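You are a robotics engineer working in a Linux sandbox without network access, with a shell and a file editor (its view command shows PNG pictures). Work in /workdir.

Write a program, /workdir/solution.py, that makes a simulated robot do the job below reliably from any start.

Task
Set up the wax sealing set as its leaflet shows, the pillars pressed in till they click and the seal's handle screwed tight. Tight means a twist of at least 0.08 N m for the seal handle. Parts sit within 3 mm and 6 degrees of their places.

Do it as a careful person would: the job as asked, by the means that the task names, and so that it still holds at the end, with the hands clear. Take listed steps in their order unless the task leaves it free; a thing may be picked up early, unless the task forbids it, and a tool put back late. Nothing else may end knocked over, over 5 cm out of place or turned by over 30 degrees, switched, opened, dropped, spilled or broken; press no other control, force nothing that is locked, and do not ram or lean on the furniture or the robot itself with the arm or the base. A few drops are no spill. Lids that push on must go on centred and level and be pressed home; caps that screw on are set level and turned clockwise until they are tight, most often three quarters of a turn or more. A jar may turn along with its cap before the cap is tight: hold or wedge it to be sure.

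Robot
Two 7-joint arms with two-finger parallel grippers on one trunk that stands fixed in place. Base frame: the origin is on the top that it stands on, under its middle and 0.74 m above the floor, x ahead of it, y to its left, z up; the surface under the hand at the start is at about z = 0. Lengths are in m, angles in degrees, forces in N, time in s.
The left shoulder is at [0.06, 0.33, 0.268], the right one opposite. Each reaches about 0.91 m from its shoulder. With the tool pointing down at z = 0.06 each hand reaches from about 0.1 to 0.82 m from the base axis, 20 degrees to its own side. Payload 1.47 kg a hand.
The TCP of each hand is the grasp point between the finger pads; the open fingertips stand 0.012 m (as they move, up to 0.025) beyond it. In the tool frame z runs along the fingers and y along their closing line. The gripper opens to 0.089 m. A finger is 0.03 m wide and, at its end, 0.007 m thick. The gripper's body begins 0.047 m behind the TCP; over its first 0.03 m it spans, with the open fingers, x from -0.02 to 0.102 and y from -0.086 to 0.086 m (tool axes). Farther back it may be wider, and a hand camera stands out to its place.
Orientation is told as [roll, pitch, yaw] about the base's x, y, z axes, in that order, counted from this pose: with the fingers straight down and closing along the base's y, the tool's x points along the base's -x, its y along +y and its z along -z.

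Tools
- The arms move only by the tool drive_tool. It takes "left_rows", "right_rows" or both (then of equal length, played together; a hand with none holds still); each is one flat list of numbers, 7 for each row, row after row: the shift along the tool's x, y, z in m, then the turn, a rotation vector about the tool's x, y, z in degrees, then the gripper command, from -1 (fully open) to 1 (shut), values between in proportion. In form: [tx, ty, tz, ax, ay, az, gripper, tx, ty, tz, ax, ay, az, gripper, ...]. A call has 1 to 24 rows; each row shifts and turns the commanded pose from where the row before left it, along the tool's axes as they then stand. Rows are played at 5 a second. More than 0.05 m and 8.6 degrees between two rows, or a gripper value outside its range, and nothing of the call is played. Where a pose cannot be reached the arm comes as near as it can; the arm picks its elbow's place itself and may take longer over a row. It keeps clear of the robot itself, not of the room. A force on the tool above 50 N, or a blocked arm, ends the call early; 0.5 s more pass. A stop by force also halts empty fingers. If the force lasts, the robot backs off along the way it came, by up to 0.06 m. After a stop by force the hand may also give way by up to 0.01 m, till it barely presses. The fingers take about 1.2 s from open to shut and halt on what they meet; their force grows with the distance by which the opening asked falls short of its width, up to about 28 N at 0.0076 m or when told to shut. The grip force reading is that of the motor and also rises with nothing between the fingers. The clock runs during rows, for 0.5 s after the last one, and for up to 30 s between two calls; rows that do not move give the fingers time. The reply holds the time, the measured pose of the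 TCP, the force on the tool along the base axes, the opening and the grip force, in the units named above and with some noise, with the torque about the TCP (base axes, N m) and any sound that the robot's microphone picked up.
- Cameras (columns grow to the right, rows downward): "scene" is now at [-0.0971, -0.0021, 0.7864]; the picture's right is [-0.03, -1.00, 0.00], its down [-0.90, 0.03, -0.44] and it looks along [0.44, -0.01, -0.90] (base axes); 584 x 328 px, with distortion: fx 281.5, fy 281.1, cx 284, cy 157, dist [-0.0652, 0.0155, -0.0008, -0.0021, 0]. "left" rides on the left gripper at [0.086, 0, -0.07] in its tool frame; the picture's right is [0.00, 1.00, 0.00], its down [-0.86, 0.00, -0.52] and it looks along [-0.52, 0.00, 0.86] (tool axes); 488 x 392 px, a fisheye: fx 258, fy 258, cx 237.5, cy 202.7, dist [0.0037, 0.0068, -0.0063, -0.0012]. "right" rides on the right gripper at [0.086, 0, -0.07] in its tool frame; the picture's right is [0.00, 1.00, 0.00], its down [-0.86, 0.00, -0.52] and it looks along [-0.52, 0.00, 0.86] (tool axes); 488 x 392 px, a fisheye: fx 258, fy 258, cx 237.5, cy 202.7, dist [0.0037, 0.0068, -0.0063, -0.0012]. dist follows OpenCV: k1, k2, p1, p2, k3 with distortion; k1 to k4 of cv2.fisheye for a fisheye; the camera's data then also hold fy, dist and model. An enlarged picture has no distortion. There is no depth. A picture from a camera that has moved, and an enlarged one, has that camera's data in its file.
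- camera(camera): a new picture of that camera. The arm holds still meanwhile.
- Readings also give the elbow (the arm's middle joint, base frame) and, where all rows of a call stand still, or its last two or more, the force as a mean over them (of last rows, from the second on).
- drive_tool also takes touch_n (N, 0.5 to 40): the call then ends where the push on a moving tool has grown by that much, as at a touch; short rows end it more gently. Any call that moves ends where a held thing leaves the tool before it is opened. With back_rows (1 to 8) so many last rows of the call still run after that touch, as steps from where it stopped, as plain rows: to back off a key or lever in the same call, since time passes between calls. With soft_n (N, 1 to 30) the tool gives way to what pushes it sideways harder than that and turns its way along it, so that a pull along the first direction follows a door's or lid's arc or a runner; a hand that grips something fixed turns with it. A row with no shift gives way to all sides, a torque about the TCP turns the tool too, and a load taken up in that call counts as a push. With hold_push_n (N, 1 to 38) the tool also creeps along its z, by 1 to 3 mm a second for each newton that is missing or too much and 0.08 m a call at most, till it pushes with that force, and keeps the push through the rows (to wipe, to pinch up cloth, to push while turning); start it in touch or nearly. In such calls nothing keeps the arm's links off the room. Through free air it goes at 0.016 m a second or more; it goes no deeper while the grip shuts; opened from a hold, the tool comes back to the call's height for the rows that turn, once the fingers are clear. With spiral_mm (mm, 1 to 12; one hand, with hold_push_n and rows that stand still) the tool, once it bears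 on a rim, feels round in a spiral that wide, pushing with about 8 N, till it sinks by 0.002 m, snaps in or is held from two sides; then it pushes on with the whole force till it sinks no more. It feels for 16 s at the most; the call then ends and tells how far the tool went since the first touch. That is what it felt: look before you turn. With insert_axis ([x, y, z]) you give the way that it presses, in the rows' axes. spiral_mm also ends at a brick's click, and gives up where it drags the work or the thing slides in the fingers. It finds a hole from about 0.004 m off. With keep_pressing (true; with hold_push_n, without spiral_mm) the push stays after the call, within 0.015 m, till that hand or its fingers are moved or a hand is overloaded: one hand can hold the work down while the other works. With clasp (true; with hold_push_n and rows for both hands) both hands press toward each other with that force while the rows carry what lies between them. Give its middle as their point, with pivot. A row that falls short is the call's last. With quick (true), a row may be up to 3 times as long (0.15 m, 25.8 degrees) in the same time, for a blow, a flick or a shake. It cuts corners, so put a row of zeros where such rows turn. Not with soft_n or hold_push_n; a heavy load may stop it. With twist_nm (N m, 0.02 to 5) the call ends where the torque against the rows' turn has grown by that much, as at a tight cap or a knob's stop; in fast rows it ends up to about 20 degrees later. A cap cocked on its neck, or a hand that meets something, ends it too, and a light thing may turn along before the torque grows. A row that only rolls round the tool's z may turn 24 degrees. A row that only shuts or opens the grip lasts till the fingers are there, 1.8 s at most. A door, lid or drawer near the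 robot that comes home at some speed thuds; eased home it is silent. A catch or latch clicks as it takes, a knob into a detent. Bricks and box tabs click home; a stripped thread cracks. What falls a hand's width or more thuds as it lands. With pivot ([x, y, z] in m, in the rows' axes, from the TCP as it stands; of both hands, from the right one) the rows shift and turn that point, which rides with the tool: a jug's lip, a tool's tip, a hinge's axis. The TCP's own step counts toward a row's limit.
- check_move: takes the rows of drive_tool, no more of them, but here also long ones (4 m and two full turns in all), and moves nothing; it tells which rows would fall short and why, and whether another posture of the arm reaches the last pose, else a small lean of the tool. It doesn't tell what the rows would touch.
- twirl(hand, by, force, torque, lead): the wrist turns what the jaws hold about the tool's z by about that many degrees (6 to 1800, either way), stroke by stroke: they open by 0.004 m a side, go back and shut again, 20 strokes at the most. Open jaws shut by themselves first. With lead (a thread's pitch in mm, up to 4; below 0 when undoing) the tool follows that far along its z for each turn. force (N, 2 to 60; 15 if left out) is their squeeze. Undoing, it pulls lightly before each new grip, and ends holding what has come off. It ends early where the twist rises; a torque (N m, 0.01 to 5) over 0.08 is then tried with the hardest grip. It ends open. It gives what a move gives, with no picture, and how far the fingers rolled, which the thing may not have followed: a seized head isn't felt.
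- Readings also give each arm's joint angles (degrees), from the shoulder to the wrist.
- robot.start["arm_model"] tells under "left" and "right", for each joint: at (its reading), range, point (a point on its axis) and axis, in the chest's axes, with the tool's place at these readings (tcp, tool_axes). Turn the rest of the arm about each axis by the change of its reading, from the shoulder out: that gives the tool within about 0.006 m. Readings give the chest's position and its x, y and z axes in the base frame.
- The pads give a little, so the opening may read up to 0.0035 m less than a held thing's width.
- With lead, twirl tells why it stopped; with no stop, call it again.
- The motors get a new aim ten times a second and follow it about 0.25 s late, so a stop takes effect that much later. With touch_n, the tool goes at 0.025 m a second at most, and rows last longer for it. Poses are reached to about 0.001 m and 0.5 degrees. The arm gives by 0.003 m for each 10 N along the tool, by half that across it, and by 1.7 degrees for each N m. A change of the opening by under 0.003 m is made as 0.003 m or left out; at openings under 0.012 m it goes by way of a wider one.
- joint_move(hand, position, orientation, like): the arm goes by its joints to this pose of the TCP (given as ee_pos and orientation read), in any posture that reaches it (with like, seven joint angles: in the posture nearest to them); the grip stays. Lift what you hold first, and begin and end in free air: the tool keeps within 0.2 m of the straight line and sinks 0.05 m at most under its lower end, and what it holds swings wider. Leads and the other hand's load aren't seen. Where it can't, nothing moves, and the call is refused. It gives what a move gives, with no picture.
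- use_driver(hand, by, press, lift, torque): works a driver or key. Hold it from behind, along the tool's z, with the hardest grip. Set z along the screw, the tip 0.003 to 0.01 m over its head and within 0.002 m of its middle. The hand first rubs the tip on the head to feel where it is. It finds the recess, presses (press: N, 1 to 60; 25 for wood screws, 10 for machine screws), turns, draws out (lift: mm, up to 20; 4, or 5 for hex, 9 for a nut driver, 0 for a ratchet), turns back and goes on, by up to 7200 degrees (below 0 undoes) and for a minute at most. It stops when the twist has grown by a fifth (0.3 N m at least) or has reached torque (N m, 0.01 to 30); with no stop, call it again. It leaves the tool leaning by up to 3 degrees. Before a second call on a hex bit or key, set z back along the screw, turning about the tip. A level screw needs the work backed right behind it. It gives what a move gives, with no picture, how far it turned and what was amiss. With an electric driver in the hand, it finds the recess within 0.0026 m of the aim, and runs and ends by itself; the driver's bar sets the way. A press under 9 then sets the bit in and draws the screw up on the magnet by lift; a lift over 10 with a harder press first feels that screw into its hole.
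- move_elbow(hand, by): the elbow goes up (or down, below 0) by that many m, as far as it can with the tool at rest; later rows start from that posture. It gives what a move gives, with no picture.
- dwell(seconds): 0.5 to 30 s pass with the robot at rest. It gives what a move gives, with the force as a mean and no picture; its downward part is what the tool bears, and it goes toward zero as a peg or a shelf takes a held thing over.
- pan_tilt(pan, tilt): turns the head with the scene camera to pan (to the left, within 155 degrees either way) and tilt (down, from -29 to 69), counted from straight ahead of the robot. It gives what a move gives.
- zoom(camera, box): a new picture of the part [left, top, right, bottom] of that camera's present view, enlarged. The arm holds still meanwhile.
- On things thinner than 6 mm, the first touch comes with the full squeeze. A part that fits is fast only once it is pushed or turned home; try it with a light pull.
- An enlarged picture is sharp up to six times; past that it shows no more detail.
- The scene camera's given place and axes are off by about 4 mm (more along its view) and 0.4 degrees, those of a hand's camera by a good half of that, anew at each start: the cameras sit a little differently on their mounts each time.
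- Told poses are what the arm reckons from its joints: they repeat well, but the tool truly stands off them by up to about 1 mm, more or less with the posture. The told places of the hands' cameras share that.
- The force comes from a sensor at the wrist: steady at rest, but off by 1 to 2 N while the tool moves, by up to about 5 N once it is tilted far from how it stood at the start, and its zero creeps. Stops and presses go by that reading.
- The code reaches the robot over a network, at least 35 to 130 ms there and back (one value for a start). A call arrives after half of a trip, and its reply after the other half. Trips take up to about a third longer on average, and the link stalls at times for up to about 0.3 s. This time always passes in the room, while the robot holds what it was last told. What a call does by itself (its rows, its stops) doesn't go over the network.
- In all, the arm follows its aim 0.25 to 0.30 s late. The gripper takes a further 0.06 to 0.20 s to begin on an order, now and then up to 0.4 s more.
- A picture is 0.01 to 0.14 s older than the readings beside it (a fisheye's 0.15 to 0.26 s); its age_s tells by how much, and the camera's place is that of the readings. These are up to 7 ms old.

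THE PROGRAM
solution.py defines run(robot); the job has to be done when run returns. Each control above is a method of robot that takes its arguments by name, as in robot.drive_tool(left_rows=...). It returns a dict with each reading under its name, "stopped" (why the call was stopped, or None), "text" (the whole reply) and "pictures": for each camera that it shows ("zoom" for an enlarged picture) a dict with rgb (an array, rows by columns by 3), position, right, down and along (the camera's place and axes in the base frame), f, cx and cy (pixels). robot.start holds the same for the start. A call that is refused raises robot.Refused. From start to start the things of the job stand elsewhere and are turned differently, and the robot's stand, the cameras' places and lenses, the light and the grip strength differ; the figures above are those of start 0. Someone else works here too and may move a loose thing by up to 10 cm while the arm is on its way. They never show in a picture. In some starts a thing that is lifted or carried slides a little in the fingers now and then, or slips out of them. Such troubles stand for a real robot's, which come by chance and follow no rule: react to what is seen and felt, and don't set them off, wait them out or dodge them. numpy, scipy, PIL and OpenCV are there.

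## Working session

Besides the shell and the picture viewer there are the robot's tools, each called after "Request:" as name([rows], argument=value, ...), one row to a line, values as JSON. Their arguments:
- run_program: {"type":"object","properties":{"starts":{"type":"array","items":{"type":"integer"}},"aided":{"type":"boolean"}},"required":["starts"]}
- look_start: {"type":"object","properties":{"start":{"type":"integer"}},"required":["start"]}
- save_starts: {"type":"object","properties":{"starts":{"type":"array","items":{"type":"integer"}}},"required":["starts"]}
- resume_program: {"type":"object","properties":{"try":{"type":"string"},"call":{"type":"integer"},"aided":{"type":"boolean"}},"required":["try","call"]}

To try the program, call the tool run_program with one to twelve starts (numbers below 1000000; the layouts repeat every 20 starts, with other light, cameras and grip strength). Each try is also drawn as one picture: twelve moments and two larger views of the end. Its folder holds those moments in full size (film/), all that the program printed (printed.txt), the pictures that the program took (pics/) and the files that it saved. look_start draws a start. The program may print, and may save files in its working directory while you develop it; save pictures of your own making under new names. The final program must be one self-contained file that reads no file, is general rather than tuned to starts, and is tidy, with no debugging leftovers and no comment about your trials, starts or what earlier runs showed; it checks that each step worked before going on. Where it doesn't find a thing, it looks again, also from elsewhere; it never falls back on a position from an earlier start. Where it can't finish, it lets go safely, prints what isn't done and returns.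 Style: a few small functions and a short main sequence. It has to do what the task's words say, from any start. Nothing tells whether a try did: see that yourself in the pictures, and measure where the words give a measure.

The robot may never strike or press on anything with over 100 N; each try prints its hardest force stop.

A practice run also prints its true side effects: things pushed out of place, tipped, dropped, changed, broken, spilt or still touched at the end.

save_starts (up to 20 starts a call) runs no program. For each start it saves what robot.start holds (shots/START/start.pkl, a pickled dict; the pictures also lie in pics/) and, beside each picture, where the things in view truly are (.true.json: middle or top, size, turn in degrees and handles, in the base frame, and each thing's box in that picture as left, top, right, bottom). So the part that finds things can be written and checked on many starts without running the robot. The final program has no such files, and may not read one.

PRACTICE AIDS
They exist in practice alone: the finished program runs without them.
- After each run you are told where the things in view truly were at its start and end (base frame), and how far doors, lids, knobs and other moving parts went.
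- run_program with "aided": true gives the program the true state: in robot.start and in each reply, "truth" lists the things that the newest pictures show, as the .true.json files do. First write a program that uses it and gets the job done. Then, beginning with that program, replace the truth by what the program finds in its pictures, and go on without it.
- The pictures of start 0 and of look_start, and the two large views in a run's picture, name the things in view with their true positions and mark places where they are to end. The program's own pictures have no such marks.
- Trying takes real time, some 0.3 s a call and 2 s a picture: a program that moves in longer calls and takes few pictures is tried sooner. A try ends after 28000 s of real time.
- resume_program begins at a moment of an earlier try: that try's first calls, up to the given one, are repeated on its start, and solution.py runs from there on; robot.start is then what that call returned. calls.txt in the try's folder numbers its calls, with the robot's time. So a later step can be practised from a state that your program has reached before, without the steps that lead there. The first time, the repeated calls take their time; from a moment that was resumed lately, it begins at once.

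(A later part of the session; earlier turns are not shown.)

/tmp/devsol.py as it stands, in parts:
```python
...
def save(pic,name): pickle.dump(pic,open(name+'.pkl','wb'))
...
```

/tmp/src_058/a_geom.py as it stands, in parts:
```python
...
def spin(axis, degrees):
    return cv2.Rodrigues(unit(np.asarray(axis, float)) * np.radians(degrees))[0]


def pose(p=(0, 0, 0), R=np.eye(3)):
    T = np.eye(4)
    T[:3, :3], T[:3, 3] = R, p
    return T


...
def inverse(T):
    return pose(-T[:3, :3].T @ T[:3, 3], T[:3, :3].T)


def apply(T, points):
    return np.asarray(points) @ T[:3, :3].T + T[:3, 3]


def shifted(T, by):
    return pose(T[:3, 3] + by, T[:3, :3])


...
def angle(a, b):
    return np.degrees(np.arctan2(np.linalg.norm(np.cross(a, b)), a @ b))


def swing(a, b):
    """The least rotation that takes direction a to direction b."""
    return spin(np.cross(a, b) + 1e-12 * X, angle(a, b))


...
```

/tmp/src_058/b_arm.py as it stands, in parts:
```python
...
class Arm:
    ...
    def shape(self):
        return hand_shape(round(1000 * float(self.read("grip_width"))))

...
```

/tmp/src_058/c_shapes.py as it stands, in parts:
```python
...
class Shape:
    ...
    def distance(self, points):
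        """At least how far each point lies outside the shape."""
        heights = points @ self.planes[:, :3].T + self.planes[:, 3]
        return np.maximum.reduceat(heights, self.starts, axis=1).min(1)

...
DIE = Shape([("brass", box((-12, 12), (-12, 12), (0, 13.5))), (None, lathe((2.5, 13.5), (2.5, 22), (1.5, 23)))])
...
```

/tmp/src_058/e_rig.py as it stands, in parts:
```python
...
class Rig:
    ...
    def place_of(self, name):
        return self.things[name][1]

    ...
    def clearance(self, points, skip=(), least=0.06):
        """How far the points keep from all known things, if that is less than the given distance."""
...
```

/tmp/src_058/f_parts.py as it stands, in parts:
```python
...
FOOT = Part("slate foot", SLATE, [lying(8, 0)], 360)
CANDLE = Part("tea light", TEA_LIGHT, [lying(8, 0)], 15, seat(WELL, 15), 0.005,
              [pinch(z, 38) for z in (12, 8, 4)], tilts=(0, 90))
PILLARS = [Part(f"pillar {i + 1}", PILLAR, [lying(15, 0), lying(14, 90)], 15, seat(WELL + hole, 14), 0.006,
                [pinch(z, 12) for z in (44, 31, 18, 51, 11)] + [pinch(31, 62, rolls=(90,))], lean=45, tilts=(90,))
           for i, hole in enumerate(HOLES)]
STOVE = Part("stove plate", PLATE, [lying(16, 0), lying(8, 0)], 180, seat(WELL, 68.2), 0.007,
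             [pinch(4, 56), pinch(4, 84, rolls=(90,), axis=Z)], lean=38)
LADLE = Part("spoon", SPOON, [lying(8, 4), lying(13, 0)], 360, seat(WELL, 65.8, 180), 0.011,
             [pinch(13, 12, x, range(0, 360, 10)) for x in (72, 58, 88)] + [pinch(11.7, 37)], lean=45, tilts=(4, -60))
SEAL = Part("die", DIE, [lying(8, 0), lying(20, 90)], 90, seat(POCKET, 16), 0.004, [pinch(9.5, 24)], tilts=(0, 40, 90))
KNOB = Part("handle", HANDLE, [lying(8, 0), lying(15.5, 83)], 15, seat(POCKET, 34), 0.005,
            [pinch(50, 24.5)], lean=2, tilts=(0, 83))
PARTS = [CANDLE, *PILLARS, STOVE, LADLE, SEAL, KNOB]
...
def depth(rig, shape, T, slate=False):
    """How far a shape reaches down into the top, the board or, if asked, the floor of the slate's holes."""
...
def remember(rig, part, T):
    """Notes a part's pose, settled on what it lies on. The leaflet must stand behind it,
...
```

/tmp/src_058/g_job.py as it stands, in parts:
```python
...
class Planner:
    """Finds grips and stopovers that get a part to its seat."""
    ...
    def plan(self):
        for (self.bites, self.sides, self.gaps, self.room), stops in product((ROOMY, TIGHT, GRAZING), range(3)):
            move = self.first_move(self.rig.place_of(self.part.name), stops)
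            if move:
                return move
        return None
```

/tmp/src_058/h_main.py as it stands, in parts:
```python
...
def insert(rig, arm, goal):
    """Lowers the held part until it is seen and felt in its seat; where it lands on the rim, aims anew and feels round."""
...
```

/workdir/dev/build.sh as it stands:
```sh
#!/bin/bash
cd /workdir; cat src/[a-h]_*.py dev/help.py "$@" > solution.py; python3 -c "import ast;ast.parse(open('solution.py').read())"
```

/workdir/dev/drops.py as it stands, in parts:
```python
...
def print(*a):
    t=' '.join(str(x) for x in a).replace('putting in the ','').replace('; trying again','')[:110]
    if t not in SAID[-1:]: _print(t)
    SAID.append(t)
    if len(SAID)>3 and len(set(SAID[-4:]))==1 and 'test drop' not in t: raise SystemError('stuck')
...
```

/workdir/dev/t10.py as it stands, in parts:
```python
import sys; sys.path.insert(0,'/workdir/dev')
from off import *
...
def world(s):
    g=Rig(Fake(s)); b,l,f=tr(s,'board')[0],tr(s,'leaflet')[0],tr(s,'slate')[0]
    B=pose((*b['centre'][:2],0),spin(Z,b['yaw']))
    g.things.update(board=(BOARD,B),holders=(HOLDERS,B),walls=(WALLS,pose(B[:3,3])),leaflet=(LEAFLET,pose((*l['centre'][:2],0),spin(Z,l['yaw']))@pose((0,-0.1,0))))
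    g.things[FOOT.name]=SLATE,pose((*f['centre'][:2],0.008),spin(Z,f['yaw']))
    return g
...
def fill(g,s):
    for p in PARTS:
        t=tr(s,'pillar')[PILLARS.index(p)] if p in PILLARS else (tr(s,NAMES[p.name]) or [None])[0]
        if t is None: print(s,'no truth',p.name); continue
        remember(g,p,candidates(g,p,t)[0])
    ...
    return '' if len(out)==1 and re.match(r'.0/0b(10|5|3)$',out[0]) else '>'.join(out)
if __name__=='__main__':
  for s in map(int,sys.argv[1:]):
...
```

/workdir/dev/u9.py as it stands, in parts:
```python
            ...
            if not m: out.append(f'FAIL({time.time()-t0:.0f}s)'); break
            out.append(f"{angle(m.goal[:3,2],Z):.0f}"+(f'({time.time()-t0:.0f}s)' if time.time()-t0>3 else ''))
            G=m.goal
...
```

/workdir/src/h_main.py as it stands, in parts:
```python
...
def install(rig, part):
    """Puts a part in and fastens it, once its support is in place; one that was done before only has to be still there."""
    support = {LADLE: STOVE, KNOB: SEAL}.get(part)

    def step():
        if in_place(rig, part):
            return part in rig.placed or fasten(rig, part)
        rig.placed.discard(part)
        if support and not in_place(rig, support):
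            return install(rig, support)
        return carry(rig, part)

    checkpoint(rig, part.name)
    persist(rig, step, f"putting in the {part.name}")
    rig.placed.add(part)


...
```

View /tmp/a.png

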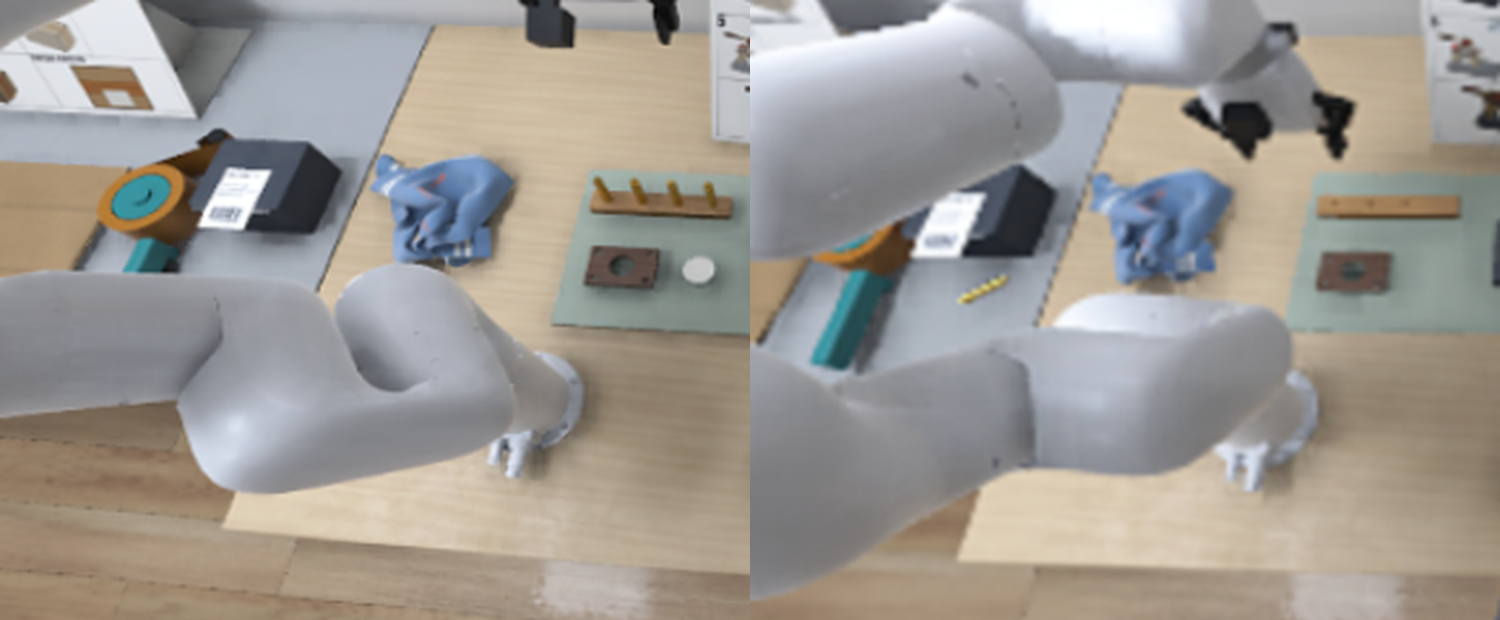

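```bash
cd /workdir; for d in runs/0[3-5]*; do f=$d/printed.txt; [ -f $f ] || continue; t=$(grep -c "test drop" $f); s=$(grep -E "left the tool|slipped out" $f | sed -E 's/putting in the //; s/:.*//' | tr '\n' ','); g=$(grep -i -E "gave up" $f | cut -c1-70); n=$(grep -c "nowhere" $f); if [ -n "$s$g" ] || [ $t -gt 0 ]; then echo "$(basename $d) test=$t slips=$s nowhere=$n $g"; fi; done | awk '{print substr($0,1,150)}' | tail -70; ls -d runs/0[3-5]* | wc -l
```

```text
033_start17 test=0 slips=pillar 2, nowhere=0 
035_start0 test=4 slips= nowhere=0 Gave up, as putting in the pillar 3 did not work out. Not done: pillar
035_start13 test=2 slips=pillar 3, nowhere=0 Gave up, as putting in the pillar 3 did not work out. Not done: pillar
035_start5 test=1 slips= nowhere=0 Gave up, as putting in the tea light did not work out. Not done: tea l
035_start8 test=2 slips= nowhere=0 Gave up, as putting in the pillar 1 did not work out. Not done: pillar
036_start1 test=4 slips= nowhere=0 
036_start2 test=3 slips= nowhere=0 gave up stuck
036_start4 test=4 slips=pillar 1,pillar 3, nowhere=0 
036_start6 test=4 slips= nowhere=0 
037_start10 test=1 slips= nowhere=0 gave up stuck
037_start12 test=2 slips= nowhere=0 gave up stuck
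037_start7 test=1 slips= nowhere=1 gave up stuck
037_start9 test=4 slips= nowhere=0 gave up stuck
038_start33 test=0 slips=die,die, nowhere=0 
039_start25 test=0 slips=spoon, nowhere=0 
040_start36 test=0 slips=die, nowhere=0 
040_start39 test=0 slips=pillar 3,pillar 4, nowhere=0 
041_start10 test=3 slips= nowhere=0 
041_start11 test=3 slips=die, nowhere=0 
041_start16 test=1 slips= nowhere=1 gave up stuck
041_start19 test=3 slips=spoon, nowhere=0 gave up stuck
041_start3 test=3 slips= nowhere=0 
041_start4 test=3 slips= nowhere=0 
042_start19 test=0 slips= nowhere=1 gave up stuck
043_start14 test=3 slips= nowhere=0 
043_start19 test=3 slips= nowhere=0 
043_start2 test=6 slips= nowhere=0 
043_start8 test=6 slips=spoon, nowhere=0 
044_start14 test=6 slips= nowhere=0 gave up putting in the stove plate did not work out
gave up putting in the stove plate did not work out
044_start19 test=5 slips=stove plate, nowhere=0 gave up putting in the stove plate did not work out
gave up putting in the spoon did not work out
gave up putting in the stove plate did not work out
gave up stuck
045_start14 test=2 slips= nowhere=0 
045_start19 test=2 slips=pillar 4, nowhere=0 
046_start41 test=0 slips=pillar 4, nowhere=0 
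046_start43 test=0 slips=pillar 3, nowhere=0 
046_start45 test=0 slips=pillar 3,pillar 4, nowhere=0 
046_start46 test=0 slips=spoon, nowhere=0 Gave up: putting in the spoon did not work out. Not done: spoon
046_start49 test=0 slips=pillar 4, nowhere=0 
051_start46 test=0 slips=pillar 2,pillar 4, nowhere=0 
051_start52 test=0 slips= nowhere=0 Gave up: putting in the die did not work out. Not done: die, handle
053_start61 test=0 slips=handle, nowhere=0 
053_start62 test=0 slips=handle, nowhere=0 
053_start65 test=0 slips=handle, nowhere=0 
053_start67 test=0 slips=die, nowhere=0 
054_start75 test=0 slips=pillar 3, nowhere=0 
055_start69 test=0 slips=die, nowhere=0 
055_start76 test=0 slips= nowhere=0 Gave up: finding the set did not work out. Not done: tea light, pillar
055_start83 test=0 slips=handle, nowhere=0 
056_start76 test=0 slips=die, nowhere=0 Gave up: putting in the die did not work out. Not done: die, handle.
058_start80 test=0 slips=handle, nowhere=0 
058_start86 test=0 slips=pillar 3, nowhere=16 Gave up: putting in the pillar 4 did not work out. Not done: pillar 4,
058_start89 test=0 slips=die, nowhere=0 
119
```

Request:
run_program(starts=[91,92,93,94,95,97,98,99,101,103])

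```text
start 91: the program ran to its end; ended at 1330 s after 667 calls; force stops 0; side effects: none; picture: runs/059_start91/film.png
truly, at the start (base frame, m): slate foot middle [0.255, -0.12, 0.018], turned 143.0 degrees; tea light middle [0.211, 0.049, 0.016], turned -91.0 degrees; stove plate middle [0.212, 0.143, 0.02], turned -91.0 degrees; melting spoon middle [0.306, -0.292, 0.023], turned -91.0 degrees; seal die middle [0.194, -0.389, 0.02], turned -158.0 degrees; brass pillar middle [0.313, 0.177, 0.046], turned -91.0 degrees; brass pillar middle [0.312, 0.132, 0.046], turned -91.0 degrees; brass pillar middle [0.312, 0.087, 0.046], turned -91.0 degrees; brass pillar middle [0.311, 0.042, 0.046], turned -91.0 degrees; seal handle middle [0.196, -0.297, 0.019], turned 134.0 degrees; sealing leaflet middle [0.505, -0.11, 0.133], turned -91.0 degrees; sealing project board middle [0.249, -0.092, 0.012], turned -91.0 degrees
truly, at the end (base frame, m): slate foot middle [0.255, -0.12, 0.018], turned 143.0 degrees; tea light middle [0.282, -0.14, 0.031], turned 168.0 degrees; stove plate middle [0.282, -0.141, 0.08], turned 143.0 degrees; melting spoon middle [0.314, -0.165, 0.083], turned -37.0 degrees; seal die middle [0.209, -0.085, 0.036], turned -127.0 degrees; brass pillar middle [0.296, -0.175, 0.052], turned -105.0 degrees; brass pillar middle [0.268, -0.106, 0.052], turned -100.0 degrees; brass pillar middle [0.245, -0.137, 0.052], turned 76.0 degrees; brass pillar middle [0.319, -0.145, 0.052], turned -6.0 degrees; seal handle middle [0.209, -0.085, 0.071], turned -83.0 degrees; painting cloth middle [0.261, 0.407, 0.02], its own corners [[0.243, 0.404, 0.001], [0.202, 0.326, 0.007], [0.306, 0.377, 0.001], [0.355, 0.513, 0.018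]], 29% lying open; sealing leaflet middle [0.505, -0.11, 0.133], turned -91.0 degrees
putting in the pillar 1: the right hand was stopped: stopped in row 5 (right hand): the held thing left the tool; the commanded pose is now the measured one; trying again
putting in the die: the right hand was stopped: stopped in row 5 (right hand): the held thing left the tool; the commanded pose is now the measured one; trying again
The set stands as its leaflet shows.

start 92: the program ran to its end; ended at 1351 s after 705 calls; force stops 0; side effects: none; picture: runs/059_start92/film.png
truly, at the start (base frame, m): slate foot middle [0.252, -0.095, 0.018], turned -36.0 degrees; tea light middle [0.402, 0.226, 0.008], turned 85.0 degrees; stove plate middle [0.204, 0.16, 0.02], turned -90.0 degrees; melting spoon middle [0.304, -0.274, 0.023], turned -90.0 degrees; seal die middle [0.238, -0.395, 0.016], turned -161.0 degrees; brass pillar middle [0.304, 0.196, 0.046], turned -90.0 degrees; brass pillar middle [0.304, 0.151, 0.046], turned -90.0 degrees; brass pillar middle [0.304, 0.106, 0.046], turned -90.0 degrees; brass pillar middle [0.304, 0.061, 0.046], turned -90.0 degrees; seal handle middle [0.168, -0.253, 0.019], turned -117.0 degrees; sealing leaflet middle [0.498, -0.062, 0.133], turned -88.0 degrees; sealing project board middle [0.244, -0.074, 0.012], turned -90.0 degrees; painting cloth middle [0.261, 0.407, 0.02], its own corners [[0.243, 0.404, 0.001], [0.202, 0.326, 0.007], [0.306, 0.377, 0.001], [0.355, 0.513, 0.018]], 29% lying open
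truly, at the end (base frame, m): slate foot middle [0.252, -0.095, 0.018], turned -36.0 degrees; tea light middle [0.225, -0.075, 0.031], turned -11.0 degrees; stove plate middle [0.225, -0.075, 0.08], turned 144.0 degrees; melting spoon middle [0.192, -0.052, 0.083], turned 144.0 degrees; seal die middle [0.299, -0.129, 0.036], turned -125.0 degrees; brass pillar middle [0.21, -0.041, 0.052], turned -96.0 degrees; brass pillar middle [0.239, -0.109, 0.052], turned -96.0 degrees; brass pillar middle [0.262, -0.078, 0.052], turned 90.0 degrees; brass pillar middle [0.187, -0.071, 0.052], turned -105.0 degrees; seal handle middle [0.299, -0.129, 0.071], turned -135.0 degrees; painting cloth middle [0.261, 0.407, 0.02], its own corners [[0.243, 0.404, 0.001], [0.202, 0.326, 0.007], [0.306, 0.377, 0.001], [0.355, 0.513, 0.018]], 29% lying open
putting in the handle: the right hand was stopped: stopped in row 9 (right hand): the held thing left the tool; the commanded pose is now the measured one; trying again
The set stands as its leaflet shows.

start 93: the program ran to its end; ended at 1175 s after 601 calls; force stops 0; side effects: none; picture: runs/059_start93/film.png
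truly, at the start (base frame, m): slate foot middle [0.276, 0.06, 0.018], turned 172.0 degrees; tea light middle [0.2, -0.066, 0.016], turned -45.0 degrees; stove plate middle [0.204, 0.31, 0.02], turned -90.0 degrees; melting spoon middle [0.304, -0.124, 0.023], turned -90.0 degrees; seal die middle [0.175, -0.204, 0.02], turned 54.0 degrees; brass pillar middle [0.304, 0.346, 0.046], turned -90.0 degrees; brass pillar middle [0.304, 0.301, 0.046], turned -90.0 degrees; brass pillar middle [0.304, 0.256, 0.046], turned -90.0 degrees; brass pillar middle [0.304, 0.211, 0.046], turned -90.0 degrees; seal handle middle [0.148, 0.039, 0.019], turned -24.0 degrees; sealing leaflet middle [0.495, 0.095, 0.133], turned -93.0 degrees; sealing project board middle [0.244, 0.076, 0.012], turned -90.0 degrees; painting cloth middle [0.261, 0.557, 0.02], its own corners [[0.243, 0.554, 0.001], [0.202, 0.476, 0.007], [0.306, 0.527, 0.001], [0.356, 0.663, 0.018]], 29% lying open
truly, at the end (base frame, m): slate foot middle [0.276, 0.06, 0.018], turned 172.0 degrees; tea light middle [0.31, 0.055, 0.031], turned 58.0 degrees; stove plate middle [0.31, 0.056, 0.08], turned -8.0 degrees; melting spoon middle [0.35, 0.05, 0.083], turned -8.0 degrees; seal die middle [0.219, 0.068, 0.036], turned -7.0 degrees; brass pillar middle [0.276, 0.041, 0.052], turned -89.0 degrees; brass pillar middle [0.281, 0.079, 0.052], turned -84.0 degrees; brass pillar middle [0.344, 0.07, 0.052], turned -83.0 degrees; brass pillar middle [0.339, 0.032, 0.052], turned -90.0 degrees; seal handle middle [0.219, 0.068, 0.071], turned -169.0 degrees; sealing leaflet middle [0.495, 0.095, 0.133], turned -93.0 degrees; painting cloth middle [0.261, 0.557, 0.02], its own corners [[0.243, 0.554, 0.001],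 [0.202, 0.476, 0.007], [0.306, 0.527, 0.001], [0.356, 0.663, 0.018]], 29% lying open
The set stands as its leaflet shows.

start 94: the program ran to its end; ended at 1129 s after 565 calls; force stops 0; side effects: none; picture: runs/059_start94/film.png
truly, at the start (base frame, m): slate foot middle [0.274, -0.124, 0.018], turned -90.0 degrees; tea light middle [0.254, 0.016, 0.016], turned -90.0 degrees; stove plate middle [0.254, 0.11, 0.02], turned -90.0 degrees; melting spoon middle [0.377, -0.151, 0.015], turned 73.0 degrees; seal die middle [0.193, -0.165, 0.02], turned 55.0 degrees; brass pillar middle [0.354, 0.146, 0.046], turned -90.0 degrees; brass pillar middle [0.354, 0.101, 0.046], turned -90.0 degrees; brass pillar middle [0.354, 0.056, 0.046], turned -90.0 degrees; brass pillar middle [0.354, 0.011, 0.046], turned -90.0 degrees; seal handle middle [0.339, -0.377, 0.019], turned 40.0 degrees; sealing leaflet middle [0.534, -0.174, 0.133], turned -92.0 degrees; sealing project board middle [0.294, -0.124, 0.012], turned -90.0 degrees; painting cloth middle [0.311, 0.357, 0.02], its own corners [[0.293, 0.354, 0.001], [0.252, 0.276, 0.007], [0.356, 0.327, 0.001], [0.405, 0.463, 0.018]], 29% lying open
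truly, at the end (base frame, m): slate foot middle [0.274, -0.125, 0.018], turned -89.0 degrees; tea light middle [0.274, -0.091, 0.031], turned -87.0 degrees; stove plate middle [0.273, -0.091, 0.08], turned -89.0 degrees; melting spoon middle [0.273, -0.051, 0.083], turned 90.0 degrees; seal die middle [0.275, -0.183, 0.036], turned -89.0 degrees; brass pillar middle [0.255, -0.123, 0.052], turned 89.0 degrees; brass pillar middle [0.293, -0.123, 0.052], turned 90.0 degrees; brass pillar middle [0.254, -0.059, 0.052], turned 89.0 degrees; brass pillar middle [0.292, -0.059, 0.052], turned 93.0 degrees; seal handle middle [0.275, -0.183, 0.071], turned -131.0 degrees; sealing leaflet middle [0.534, -0.174, 0.133], turned -92.0 degrees; painting cloth middle [0.311, 0.357, 0.02], its own corners [[0.293, 0.354, 0.001], [0.252, 0.276, 0.007], [0.356, 0.327, 0.001], [0.405, 0.463, 0.018]], 29% lying open; address label middle [0.287, 0.582, 0.075], turned -90.0 degrees; label feeder middle [0.325, 0.582, 0.038], turned -90.0 degrees
The set stands as its leaflet shows.

start 95: the program ran to its end; ended at 1299 s after 676 calls; force stops 0; side effects: none; picture: runs/059_start95/film.png
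truly, at the start (base frame, m): slate foot middle [0.307, 0.032, 0.018], turned 101.0 degrees; tea light middle [0.177, 0.31, 0.016], turned -89.0 degrees; stove plate middle [0.254, 0.253, 0.02], turned -89.0 degrees; melting spoon middle [0.361, -0.111, 0.023], turned 15.0 degrees; seal die middle [0.284, -0.266, 0.02], turned 9.0 degrees; brass pillar middle [0.354, 0.291, 0.046], turned -89.0 degrees; brass pillar middle [0.355, 0.246, 0.046], turned -89.0 degrees; brass pillar middle [0.356, 0.201, 0.046], turned -89.0 degrees; brass pillar middle [0.357, 0.156, 0.046], turned -89.0 degrees; seal handle middle [0.38, -0.218, 0.019], turned 90.0 degrees; sealing leaflet middle [0.566, 0.01, 0.133], turned -89.0 degrees; sealing project board middle [0.3, 0.02, 0.012], turned -89.0 degrees; painting cloth middle [0.311, 0.507, 0.02], its own corners [[0.293, 0.504, 0.001], [0.252, 0.426, 0.007], [0.356, 0.477, 0.001], [0.405, 0.613, 0.018]], 29% lying open
truly, at the end (base frame, m): slate foot middle [0.307, 0.032, 0.018], turned 101.0 degrees; tea light middle [0.313, -0.002, 0.031], turned -174.0 degrees; stove plate middle [0.314, -0.002, 0.08], turned 101.0 degrees; melting spoon middle [0.321, -0.041, 0.083], turned -79.0 degrees; seal die middle [0.296, 0.089, 0.036], turned -79.0 degrees; brass pillar middle [0.326, 0.034, 0.052], turned -85.0 degrees; brass pillar middle [0.289, 0.026, 0.052], turned -85.0 degrees; brass pillar middle [0.301, -0.037, 0.052], turned -87.0 degrees; brass pillar middle [0.338, -0.029, 0.052], turned 79.0 degrees; seal handle middle [0.296, 0.089, 0.071], turned -66.0 degrees; painting cloth middle [0.311, 0.507, 0.02], its own corners [[0.293, 0.504, 0.001], [0.252, 0.426, 0.007], [0.356, 0.477, 0.001], [0.405, 0.613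, 0.018]], 29% lying open
The set stands as its leaflet shows.

start 97: the program ran to its end; ended at 1047 s after 540 calls; force stops 0; side effects: none; picture: runs/059_start97/film.png
truly, at the start (base frame, m): slate foot middle [0.324, -0.074, 0.018], turned -90.0 degrees; tea light middle [0.24, -0.142, 0.016], turned 31.0 degrees; stove plate middle [0.304, 0.16, 0.02], turned -90.0 degrees; melting spoon middle [0.436, -0.036, 0.015], turned -99.0 degrees; seal die middle [0.312, -0.372, 0.02], turned -37.0 degrees; brass pillar middle [0.404, 0.196, 0.046], turned -90.0 degrees; brass pillar middle [0.404, 0.151, 0.046], turned -90.0 degrees; brass pillar middle [0.404, 0.106, 0.046], turned -90.0 degrees; brass pillar middle [0.404, 0.061, 0.046], turned -90.0 degrees; seal handle middle [0.299, -0.195, 0.02], turned 64.0 degrees; sealing leaflet middle [0.592, 0.045, 0.133], turned -92.0 degrees; painting cloth middle [0.361, 0.407, 0.02], its own corners [[0.343, 0.404, 0.001], [0.302, 0.326, 0.007], [0.406, 0.377, 0.001], [0.456, 0.513, 0.018]], 29% lying open; sealing project board middle [0.344, -0.074, 0.012], turned -90.0 degrees
truly, at the end (base frame, m): slate foot middle [0.324, -0.074, 0.018], turned -90.0 degrees; tea light middle [0.324, -0.04, 0.031], turned 87.0 degrees; stove plate middle [0.325, -0.04, 0.08], turned -90.0 degrees; melting spoon middle [0.325, 0.0, 0.083], turned 90.0 degrees; seal die middle [0.324, -0.132, 0.036], turned -89.0 degrees; brass pillar middle [0.305, -0.072, 0.052], turned -76.0 degrees; brass pillar middle [0.343, -0.008, 0.052], turned -95.0 degrees; brass pillar middle [0.343, -0.072, 0.052], turned -26.0 degrees; brass pillar middle [0.305, -0.008, 0.052], turned 98.0 degrees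; seal handle middle [0.324, -0.132, 0.071], turned -156.0 degrees; painting cloth middle [0.361, 0.407, 0.02], its own corners [[0.343, 0.404, 0.001], [0.302, 0.326, 0.007], [0.406, 0.377, 0.001], [0.456, 0.513, 0.018]], 29% lying open; address label middle [0.337, 0.632, 0.075], turned -90.0 degrees; label feeder middle [0.375, 0.632, 0.038], turned -90.0 degrees
The set stands as its leaflet shows.

start 98: the program ran to its end; ended at 1970 s after 928 calls; force stops 0; side effects: none; picture: runs/059_start98/film.png
truly, at the start (base frame, m): slate foot middle [0.292, 0.034, 0.018], turned -178.0 degrees; tea light middle [0.341, 0.31, 0.014], turned -112.0 degrees; stove plate middle [0.263, 0.231, 0.02], turned -93.0 degrees; melting spoon middle [0.364, -0.138, 0.015], turned -31.0 degrees; seal die middle [0.393, -0.253, 0.02], turned -107.0 degrees; brass pillar middle [0.365, 0.261, 0.046], turned -93.0 degrees; brass pillar middle [0.363, 0.216, 0.046], turned -93.0 degrees; brass pillar middle [0.36, 0.172, 0.046], turned -93.0 degrees; brass pillar middle [0.357, 0.127, 0.046], turned -93.0 degrees; seal handle middle [0.238, -0.106, 0.019], turned -24.0 degrees; sealing leaflet middle [0.56, 0.05, 0.133], turned -93.0 degrees; sealing project board middle [0.29, -0.005, 0.012], turned -93.0 degrees; painting cloth middle [0.311, 0.507, 0.02], its own corners [[0.293, 0.504, 0.001], [0.252, 0.426, 0.007], [0.356, 0.477, 0.001], [0.405, 0.613, 0.018]], 29% lying open
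truly, at the end (base frame, m): slate foot middle [0.29, 0.03, 0.018], turned -176.0 degrees; tea light middle [0.324, 0.032, 0.031], turned -12.0 degrees; stove plate middle [0.323, 0.033, 0.08], turned 4.0 degrees; melting spoon middle [0.364, 0.036, 0.083], turned 4.0 degrees; seal die middle [0.232, 0.026, 0.036], turned -84.0 degrees; brass pillar middle [0.293, 0.012, 0.052], turned -96.0 degrees; brass pillar middle [0.29, 0.05, 0.052], turned -93.0 degrees; brass pillar middle [0.354, 0.054, 0.052], turned -94.0 degrees; brass pillar middle [0.357, 0.016, 0.052], turned 84.0 degrees; seal handle middle [0.232, 0.026, 0.071], turned -20.0 degrees; painting cloth middle [0.311, 0.507, 0.02], its own corners [[0.293, 0.504, 0.001], [0.252, 0.426, 0.007], [0.356, 0.477, 0.001], [0.405, 0.613, 0.018]], 29% lying open
putting in the stove plate: the right hand was stopped: stopped in row 13 (right hand): the held thing left the tool; the commanded pose is now the measured one; trying again
putting in the stove plate: the stove plate is nowhere to be seen; trying again
putting in the die: the right hand fell short of [0.23  0.029 0.053]; trying again
putting in the handle: the left hand was stopped: stopped in row 5 (left hand): the held thing left the tool; the commanded pose is now the measured one; trying again
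The set stands as its leaflet shows.

start 99: the program ran to its end; ended at 1184 s after 596 calls; force stops 0; side effects: none; picture: runs/059_start99/film.png
truly, at the start (base frame, m): slate foot middle [0.328, -0.06, 0.018], turned 162.0 degrees; tea light middle [0.326, 0.25, 0.008], turned 88.0 degrees; stove plate middle [0.246, 0.152, 0.02], turned -89.0 degrees; melting spoon middle [0.326, -0.263, 0.024], turned 105.0 degrees; seal die middle [0.183, -0.195, 0.02], turned 110.0 degrees; brass pillar middle [0.345, 0.19, 0.046], turned -89.0 degrees; brass pillar middle [0.346, 0.145, 0.046], turned -89.0 degrees; brass pillar middle [0.347, 0.1, 0.046], turned -89.0 degrees; brass pillar middle [0.347, 0.055, 0.046], turned -89.0 degrees; seal handle middle [0.399, -0.31, 0.019], turned 96.0 degrees; sealing leaflet middle [0.56, -0.029, 0.133], turned -92.0 degrees; sealing project board middle [0.29, -0.081, 0.012], turned -89.0 degrees; painting cloth middle [0.311, 0.407, 0.02], its own corners [[0.293, 0.404, 0.001], [0.252, 0.326, 0.007], [0.356, 0.377, 0.001], [0.405, 0.513, 0.018]], 29% lying open
truly, at the end (base frame, m): slate foot middle [0.328, -0.06, 0.018], turned 162.0 degrees; tea light middle [0.36, -0.07, 0.031], turned 170.0 degrees; stove plate middle [0.361, -0.071, 0.08], turned 162.0 degrees; melting spoon middle [0.399, -0.083, 0.083], turned -18.0 degrees; seal die middle [0.274, -0.042, 0.036], turned -107.0 degrees; brass pillar middle [0.336, -0.043, 0.052], turned 3.0 degrees; brass pillar middle [0.385, -0.099, 0.052], turned -100.0 degrees; brass pillar middle [0.324, -0.079, 0.052], turned 82.0 degrees; brass pillar middle [0.397, -0.063, 0.052], turned 90.0 degrees; seal handle middle [0.274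, -0.042, 0.071], turned -23.0 degrees; painting cloth middle [0.311, 0.407, 0.02], its own corners [[0.293, 0.404, 0.001], [0.252, 0.326, 0.007], [0.356, 0.377, 0.001], [0.405, 0.513, 0.018]], 29% lying open; address label middle [0.287, 0.632, 0.075], turned -90.0 degrees
The set stands as its leaflet shows.

start 101: the program ran to its end; ended at 1868 s after 956 calls; force stops 0; side effects: none; picture: runs/059_start101/film.png
truly, at the start (base frame, m): slate foot middle [0.312, -0.04, 0.018], turned 83.0 degrees; tea light middle [0.207, -0.002, 0.016], turned -116.0 degrees; stove plate middle [0.205, 0.187, 0.02], turned -89.0 degrees; melting spoon middle [0.312, -0.245, 0.023], turned -89.0 degrees; seal die middle [0.165, -0.288, 0.02], turned -121.0 degrees; brass pillar middle [0.305, 0.224, 0.046], turned -89.0 degrees; brass pillar middle [0.306, 0.179, 0.046], turned -89.0 degrees; brass pillar middle [0.306, 0.134, 0.046], turned -89.0 degrees; brass pillar middle [0.307, 0.089, 0.046], turned -89.0 degrees; seal handle middle [0.271, -0.364, 0.015], turned -32.0 degrees; sealing leaflet middle [0.513, 0.016, 0.133], turned -88.0 degrees; sealing project board middle [0.249, -0.047, 0.012], turned -89.0 degrees; painting cloth middle [0.261, 0.457, 0.02], its own corners [[0.243, 0.454, 0.001], [0.202, 0.376, 0.007], [0.306, 0.427, 0.001], [0.355, 0.563, 0.018]], 29% lying open
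truly, at the end (base frame, m): slate foot middle [0.312, -0.04, 0.018], turned 83.0 degrees; tea light middle [0.308, -0.073, 0.031], turned -34.0 degrees; stove plate middle [0.308, -0.073, 0.08], turned -97.0 degrees; melting spoon middle [0.303, -0.113, 0.083], turned -97.0 degrees; seal die middle [0.151, -0.318, 0.018], turned 10.0 degrees; brass pillar middle [0.322, -0.108, 0.052], turned -91.0 degrees; brass pillar middle [0.285, -0.103, 0.052], turned -49.0 degrees; brass pillar middle [0.331, -0.044, 0.052], turned -147.0 degrees; brass pillar middle [0.293, -0.039, 0.052], turned -80.0 degrees; seal handle middle [0.271, -0.364, 0.015], turned -32.0 degrees; painting cloth middle [0.261, 0.457, 0.02], its own corners [[0.243, 0.454, 0.001], [0.202, 0.376, 0.007], [0.306, 0.427, 0.001], [0.355, 0.563, 0.018]], 29% lying open
putting in the pillar 2: the left hand was stopped: stopped in row 5 (left hand): the held thing left the tool; the commanded pose is now the measured one; trying again
putting in the pillar 2: the fingers missed the pillar 2; trying again
putting in the pillar 2: the fingers missed the pillar 2; trying again
putting in the pillar 2: the pillar 2 is no longer where it was; trying again
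putting in the die: the right hand was stopped: stopped in row 4 (right hand): the held thing left the tool; the commanded pose is now the measured one; trying again
putting in the die: no hand gets over the die; trying again
putting in the die: the right hand was stopped: stopped in row 6 (right hand): the held thing left the tool; the commanded pose is now the measured one; trying again
putting in the die: no hand gets over the die; trying again
putting in the die: no hand gets over the die; trying again
putting in the die: no hand gets over the die; trying again
putting in the die: no hand gets over the die; trying again
putting in the die: no hand gets over the die; trying again
putting in the die: no hand gets over the die; trying again
putting in the die: no hand gets over the die; trying again
putting in the die: no hand gets over the die; trying again
putting in the die: no hand gets over the die; trying again
putting in the die: no hand gets over the die; trying again
putting in the die: no hand gets over the die; trying again
putting in the die: no hand gets over the die; trying again
putting in the die: no hand gets over the die; trying again
Gave up: putting in the die did not work out. Not done: die, handle.

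start 103: the program ran to its end; ended at 1273 s after 638 calls; force stops 0; side effects: none; picture: runs/059_start103/film.png
truly, at the start (base frame, m): slate foot middle [0.271, -0.022, 0.018], turned -92.0 degrees; tea light middle [0.274, 0.302, 0.012], turned -178.0 degrees; stove plate middle [0.204, 0.21, 0.02], turned -90.0 degrees; melting spoon middle [0.336, -0.219, 0.015], turned 72.0 degrees; seal die middle [0.133, -0.134, 0.02], turned -143.0 degrees; brass pillar middle [0.304, 0.246, 0.046], turned -90.0 degrees; brass pillar middle [0.304, 0.201, 0.046], turned -90.0 degrees; brass pillar middle [0.304, 0.156, 0.046], turned -90.0 degrees; brass pillar middle [0.304, 0.111, 0.046], turned -90.0 degrees; seal handle middle [0.202, -0.16, 0.019], turned 124.0 degrees; sealing leaflet middle [0.503, -0.109, 0.133], turned -87.0 degrees; sealing project board middle [0.244, -0.024, 0.012], turned -90.0 degrees; painting cloth middle [0.261, 0.457, 0.02], its own corners [[0.243, 0.454, 0.001], [0.202, 0.376, 0.007], [0.306, 0.427, 0.001], [0.356, 0.563, 0.018]], 29% lying open
truly, at the end (base frame, m): slate foot middle [0.271, -0.022, 0.018], turned -92.0 degrees; tea light middle [0.273, 0.012, 0.031], turned 128.0 degrees; stove plate middle [0.272, 0.013, 0.08], turned -92.0 degrees; melting spoon middle [0.273, 0.053, 0.083], turned 88.0 degrees; seal die middle [0.269, -0.08, 0.036], turned 1.0 degrees; brass pillar middle [0.252, -0.019, 0.052], turned -95.0 degrees; brass pillar middle [0.292, 0.043, 0.052], turned 55.0 degrees; brass pillar middle [0.254, 0.045, 0.052], turned 81.0 degrees; brass pillar middle [0.29, -0.02, 0.052], turned -86.0 degrees; seal handle middle [0.269, -0.08, 0.071], turned 58.0 degrees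; painting cloth middle [0.261, 0.457, 0.02], its own corners [[0.243, 0.454, 0.001], [0.202, 0.376, 0.007], [0.306, 0.427, 0.001], [0.356, 0.563, 0.018]], 29% lying open; sealing leaflet middle [0.503, -0.109, 0.133], turned -87.0 degrees
The set stands as its leaflet shows.
```

```bash
cd /workdir; python3 - <<'P'
from PIL import Image
import glob
fs=sorted(glob.glob('runs/059_start101/pics/*_zoom.png'),key=lambda f:int(f.split('/')[-1].split('_')[0]))
print(len(fs),fs[-4:])
ims=[Image.open(f).convert('RGB') for f in fs[-2:]]
a=Image.open('runs/059_start101/film.png').convert('RGB').crop((0,600,1280,1000))
o=Image.new('RGB',(1280,400+400)); o.paste(a,(0,0))
for i,im in enumerate(ims): o.paste(im.resize((400,400)),(400*i,400))
o.save('/tmp/a.png')
P
tail -3 runs/059_start101/calls.txt
```

```text
243 ['runs/059_start101/pics/1005_zoom.png', 'runs/059_start101/pics/1008_zoom.png', 'runs/059_start101/pics/1011_zoom.png', 'runs/059_start101/pics/1013_zoom.png']
954 1864.2 s drive_tool
955 1865.3 s joint_move
956 1867.8 s drive_tool
```

View /tmp/a.png

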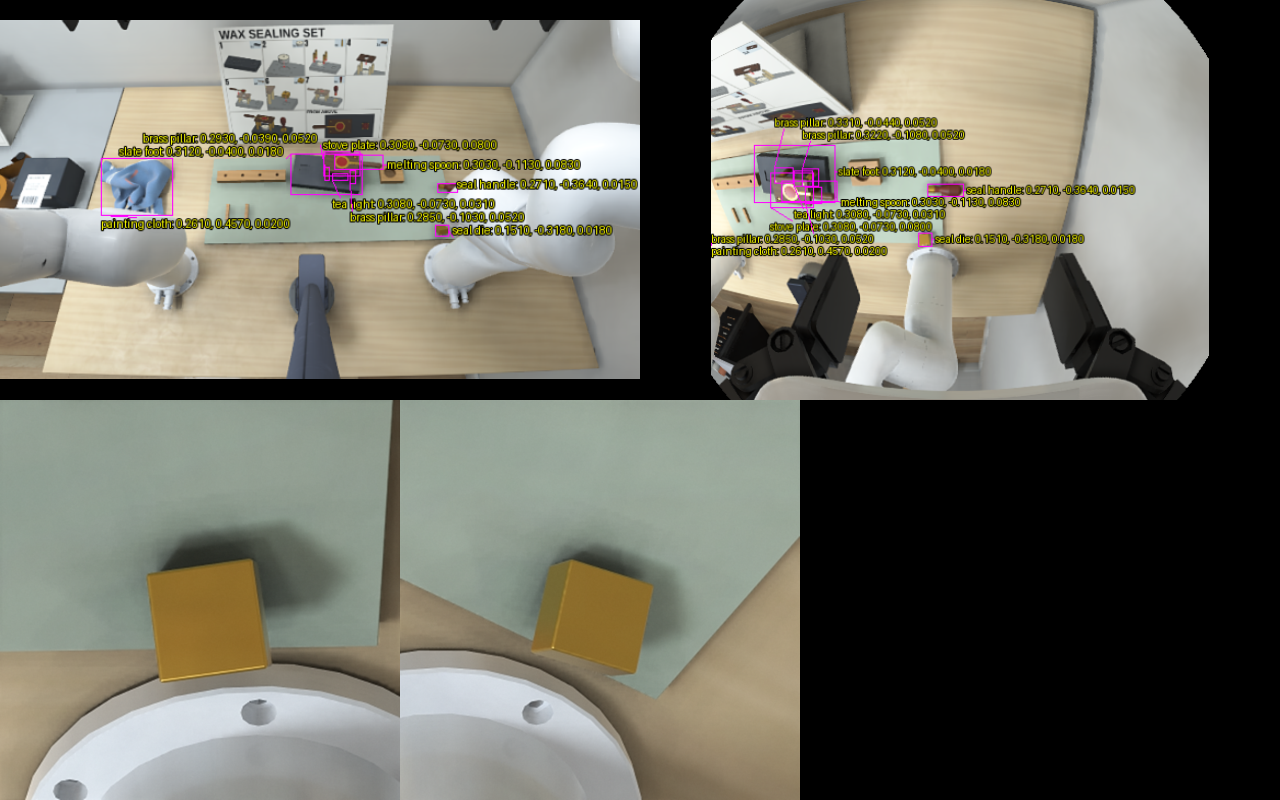

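```bash
cd /workdir; cat > dev/u14.py <<'P'
# landings after a drop: how many lead to the seat
import sys; sys.path.insert(0,'/workdir/dev')
from t10 import *
np.set_printoptions(suppress=True,linewidth=200,precision=3)
ATT={'tea light':(0,180,90),'pillar':(90,),'stove plate':(0,),'spoon':(4,184),'die':(0,90,138,138),'handle':(83,)}
def scene(s,k):
    rng=np.random.default_rng(1000*s+k)
    g=world(s); fill(g,s)
    p=[CANDLE,PILLARS[1],PILLARS[3],STOVE,LADLE,SEAL,SEAL,KNOB,KNOB,PILLARS[2]][k%10]
    for q in PARTS[:PARTS.index(p)]:
        remember(g,q,g.place_of(FOOT.name)@q.seat); g.placed.add(q)
    a,b=apply(g.place_of(p.name),p.shape.middle),(g.place_of(FOOT.name)@p.seat)[:3,3]
    skip=[p.name,'board','table','walls']
    def put(at,R):
        T=pose((*(at-R@p.shape.middle)[:2],0.008-(p.shape.corners@R[2]).min()),R)
        return shifted(T,min(0,depth(g,p.shape,T))*Z)
    for _ in range(500):
        tilt=rng.choice(ATT[p.name.split(' ')[0] if p in PILLARS else p.name])
        R=spin(Z,rng.uniform(0,360))@spin(Y,tilt)
        at=a+(b-a)*rng.uniform(0,1)**2+rng.normal(0,0.045,3)*(1,1,0)
        T=put(at,R)
        if g.clearance(apply(T,p.shape.points),skip)>0.0005 and all(p.shape.distance(apply(inverse(T)@Q,sh.points)).min()>0 for n,(sh,Q) in g.things.items() if n not in skip): break
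    if p.step==15 and 80<tilt<100 and p is not KNOB:
        way=R[:,1]*rng.choice((-1,1))
        for _ in range(int(rng.exponential(60))):
            N=put(at+0.002*way,R)
            if g.clearance(apply(N,p.shape.points),skip)<0.0005 or N[2,3]>T[2,3]+0.002 or abs(at[1]-g.place_of('board')[1,3])>0.42 or at[0]<0.02: break
            at,T=at+0.002*way,N
    remember(g,p,T)
    return g,p
def settle_(g,p,G):
    t=angle(G[:3,2],Z)
    if p is SEAL and abs(t-40)<1: G=pose((*apply(G,DIE.middle)[:2],0.008),swing(G[:3,2],Z)@G[:3,:3])
    if p is LADLE and abs(t-60)<1: G=pose((*G[:2,3],0.008),swing(G[:3,2],Z)@G[:3,:3]@spin(Y,4))
    return G
def nearest(g,p):
    P=apply(g.place_of(p.name),p.shape.points)
    d={n:sh.distance(apply(inverse(Q),P)).min() for n,(sh,Q) in g.things.items() if n not in (p.name,'board','table')}
    n=min(d,key=d.get); return f'{n}:{1000*d[n]:.0f}'
class Moved(Exception): pass
def fake(g):
    S.touch=lambda *a:None
    for arm in g.arms:
        arm.play=lambda *a,**k:{'stopped':None}; arm.withdraw=arm.jaws=arm.slide=lambda *a,**k:None; arm.creep=lambda *a,**k:False
    g.park=g.travel=lambda *a:None; S.say=lambda *a:None
def trial(s,k):
    g,p=scene(s,k); T=g.place_of(p.name); head=f'{s} {k} {p.name} t{angle(T[:3,2],Z):.0f} {(1000*apply(T,p.shape.middle)[:2]).round()} {nearest(g,p)}'
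    fake(g); out=[]; t0=time.time()
    for hop in range(7):
        m=Planner(g,p).plan()
        if m:
            remember(g,p,settle_(g,p,m.goal)); out.append(f"{angle(m.goal[:3,2],Z):.0f}")
            if m.final: return head,'OK',out,time.time()-t0
        else:
            try: out.append(NUDGE(g,p) or 'drag')
            except Trouble: return head,'STUCK',out,time.time()-t0
    return head,'LOOP',out,time.time()-t0
NUDGE=getattr(S,'nudge',None) or S.drag
if __name__=='__main__':
    cases=[tuple(map(int,a.split(':'))) for a in sys.argv[1:] if ':' in a]+[(int(a),k) for a in sys.argv[1:] if ':' not in a for k in range(10)]
    for s,k in cases:
        h,r,o,t=trial(s,k); print(r,h,'>'.join(o),f'{t:.0f}s',flush=True)
P
dev/build.sh dev/none.py; export OMP_NUM_THREADS=1 OPENBLAS_NUM_THREADS=1; (python3 dev/u14.py 0 1 2 3 4 5 6 7 8 9 > /tmp/u14a.txt 2>&1 & python3 dev/u14.py 10 11 12 13 14 15 16 17 18 19 > /tmp/u14b.txt 2>&1; wait); cat /tmp/u14[ab].txt > /tmp/u14_base.txt; cut -d' ' -f1 /tmp/u14_base.txt | sort | uniq -c; grep -E -v "^OK" /tmp/u14_base.txt; echo; grep "^OK.*drag" /tmp/u14_base.txt
```

```text
Still running in the background as job /tmp/bash_jobs.1000/6f491227c00d (pid 17501).
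```

```bash
cat /tmp/bash_jobs.1000/6f491227c00d/stdout /tmp/bash_jobs.1000/6f491227c00d/stderr
```

```text
      8 LOOP
    183 OK
      9 STUCK
LOOP 0 4 spoon t176 [372. -14.] slate foot:15 drag>drag>drag>drag>drag>drag>drag 44s
LOOP 2 4 spoon t176 [ 434. -220.] leaflet:7 drag>drag>drag>drag>drag>drag>drag 45s
LOOP 3 4 spoon t176 [366. -57.] leaflet:22 drag>drag>drag>drag>drag>drag>drag 45s
STUCK 3 5 die t138 [  98. -163.] handle:63  4s
STUCK 5 1 pillar 2 t90 [ 65. 238.] trunk:1  17s
LOOP 7 4 spoon t176 [ 313. -254.] holders:2 drag>drag>drag>drag>drag>drag>drag 50s
STUCK 9 4 spoon t176 [ 364. -338.] leaflet:9 drag 14s
STUCK 9 5 die t0 [ 233. -254.] slate foot:23  5s
STUCK 9 6 die t90 [ 240. -270.] holders:26  3s
LOOP 11 4 spoon t176 [ 361. -249.] holders:1 drag>drag>drag>drag>drag>drag>drag 43s
STUCK 11 6 die t138 [ 171. -429.] trunk:71  3s
LOOP 14 4 spoon t176 [271. -13.] slate foot:9 drag>drag>drag>drag>drag>drag>drag 46s
STUCK 15 2 pillar 4 t90 [ 44. -60.] trunk:174  17s
LOOP 15 4 spoon t176 [ 263. -108.] holders:24 drag>drag>drag>drag>drag>drag>drag 46s
STUCK 16 5 die t138 [ 101. -243.] trunk:15  2s
STUCK 16 6 die t138 [ 109. -222.] trunk:42  3s
LOOP 18 4 spoon t176 [301. -62.] slate foot:1 drag>drag>drag>drag>drag>drag>drag 50s

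OK 6 4 spoon t176 [ 407. -215.] leaflet:14 drag>drag>drag>drag>60>0 35s
OK 10 4 spoon t176 [379.  59.] slate foot:8 drag>drag>60>0 17s
OK 10 5 die t90 [ 387. -110.] slate foot:2 drag>40>0 4s
OK 14 5 die t90 [ 204. -131.] slate foot:13 drag>drag>40>0 9s
```

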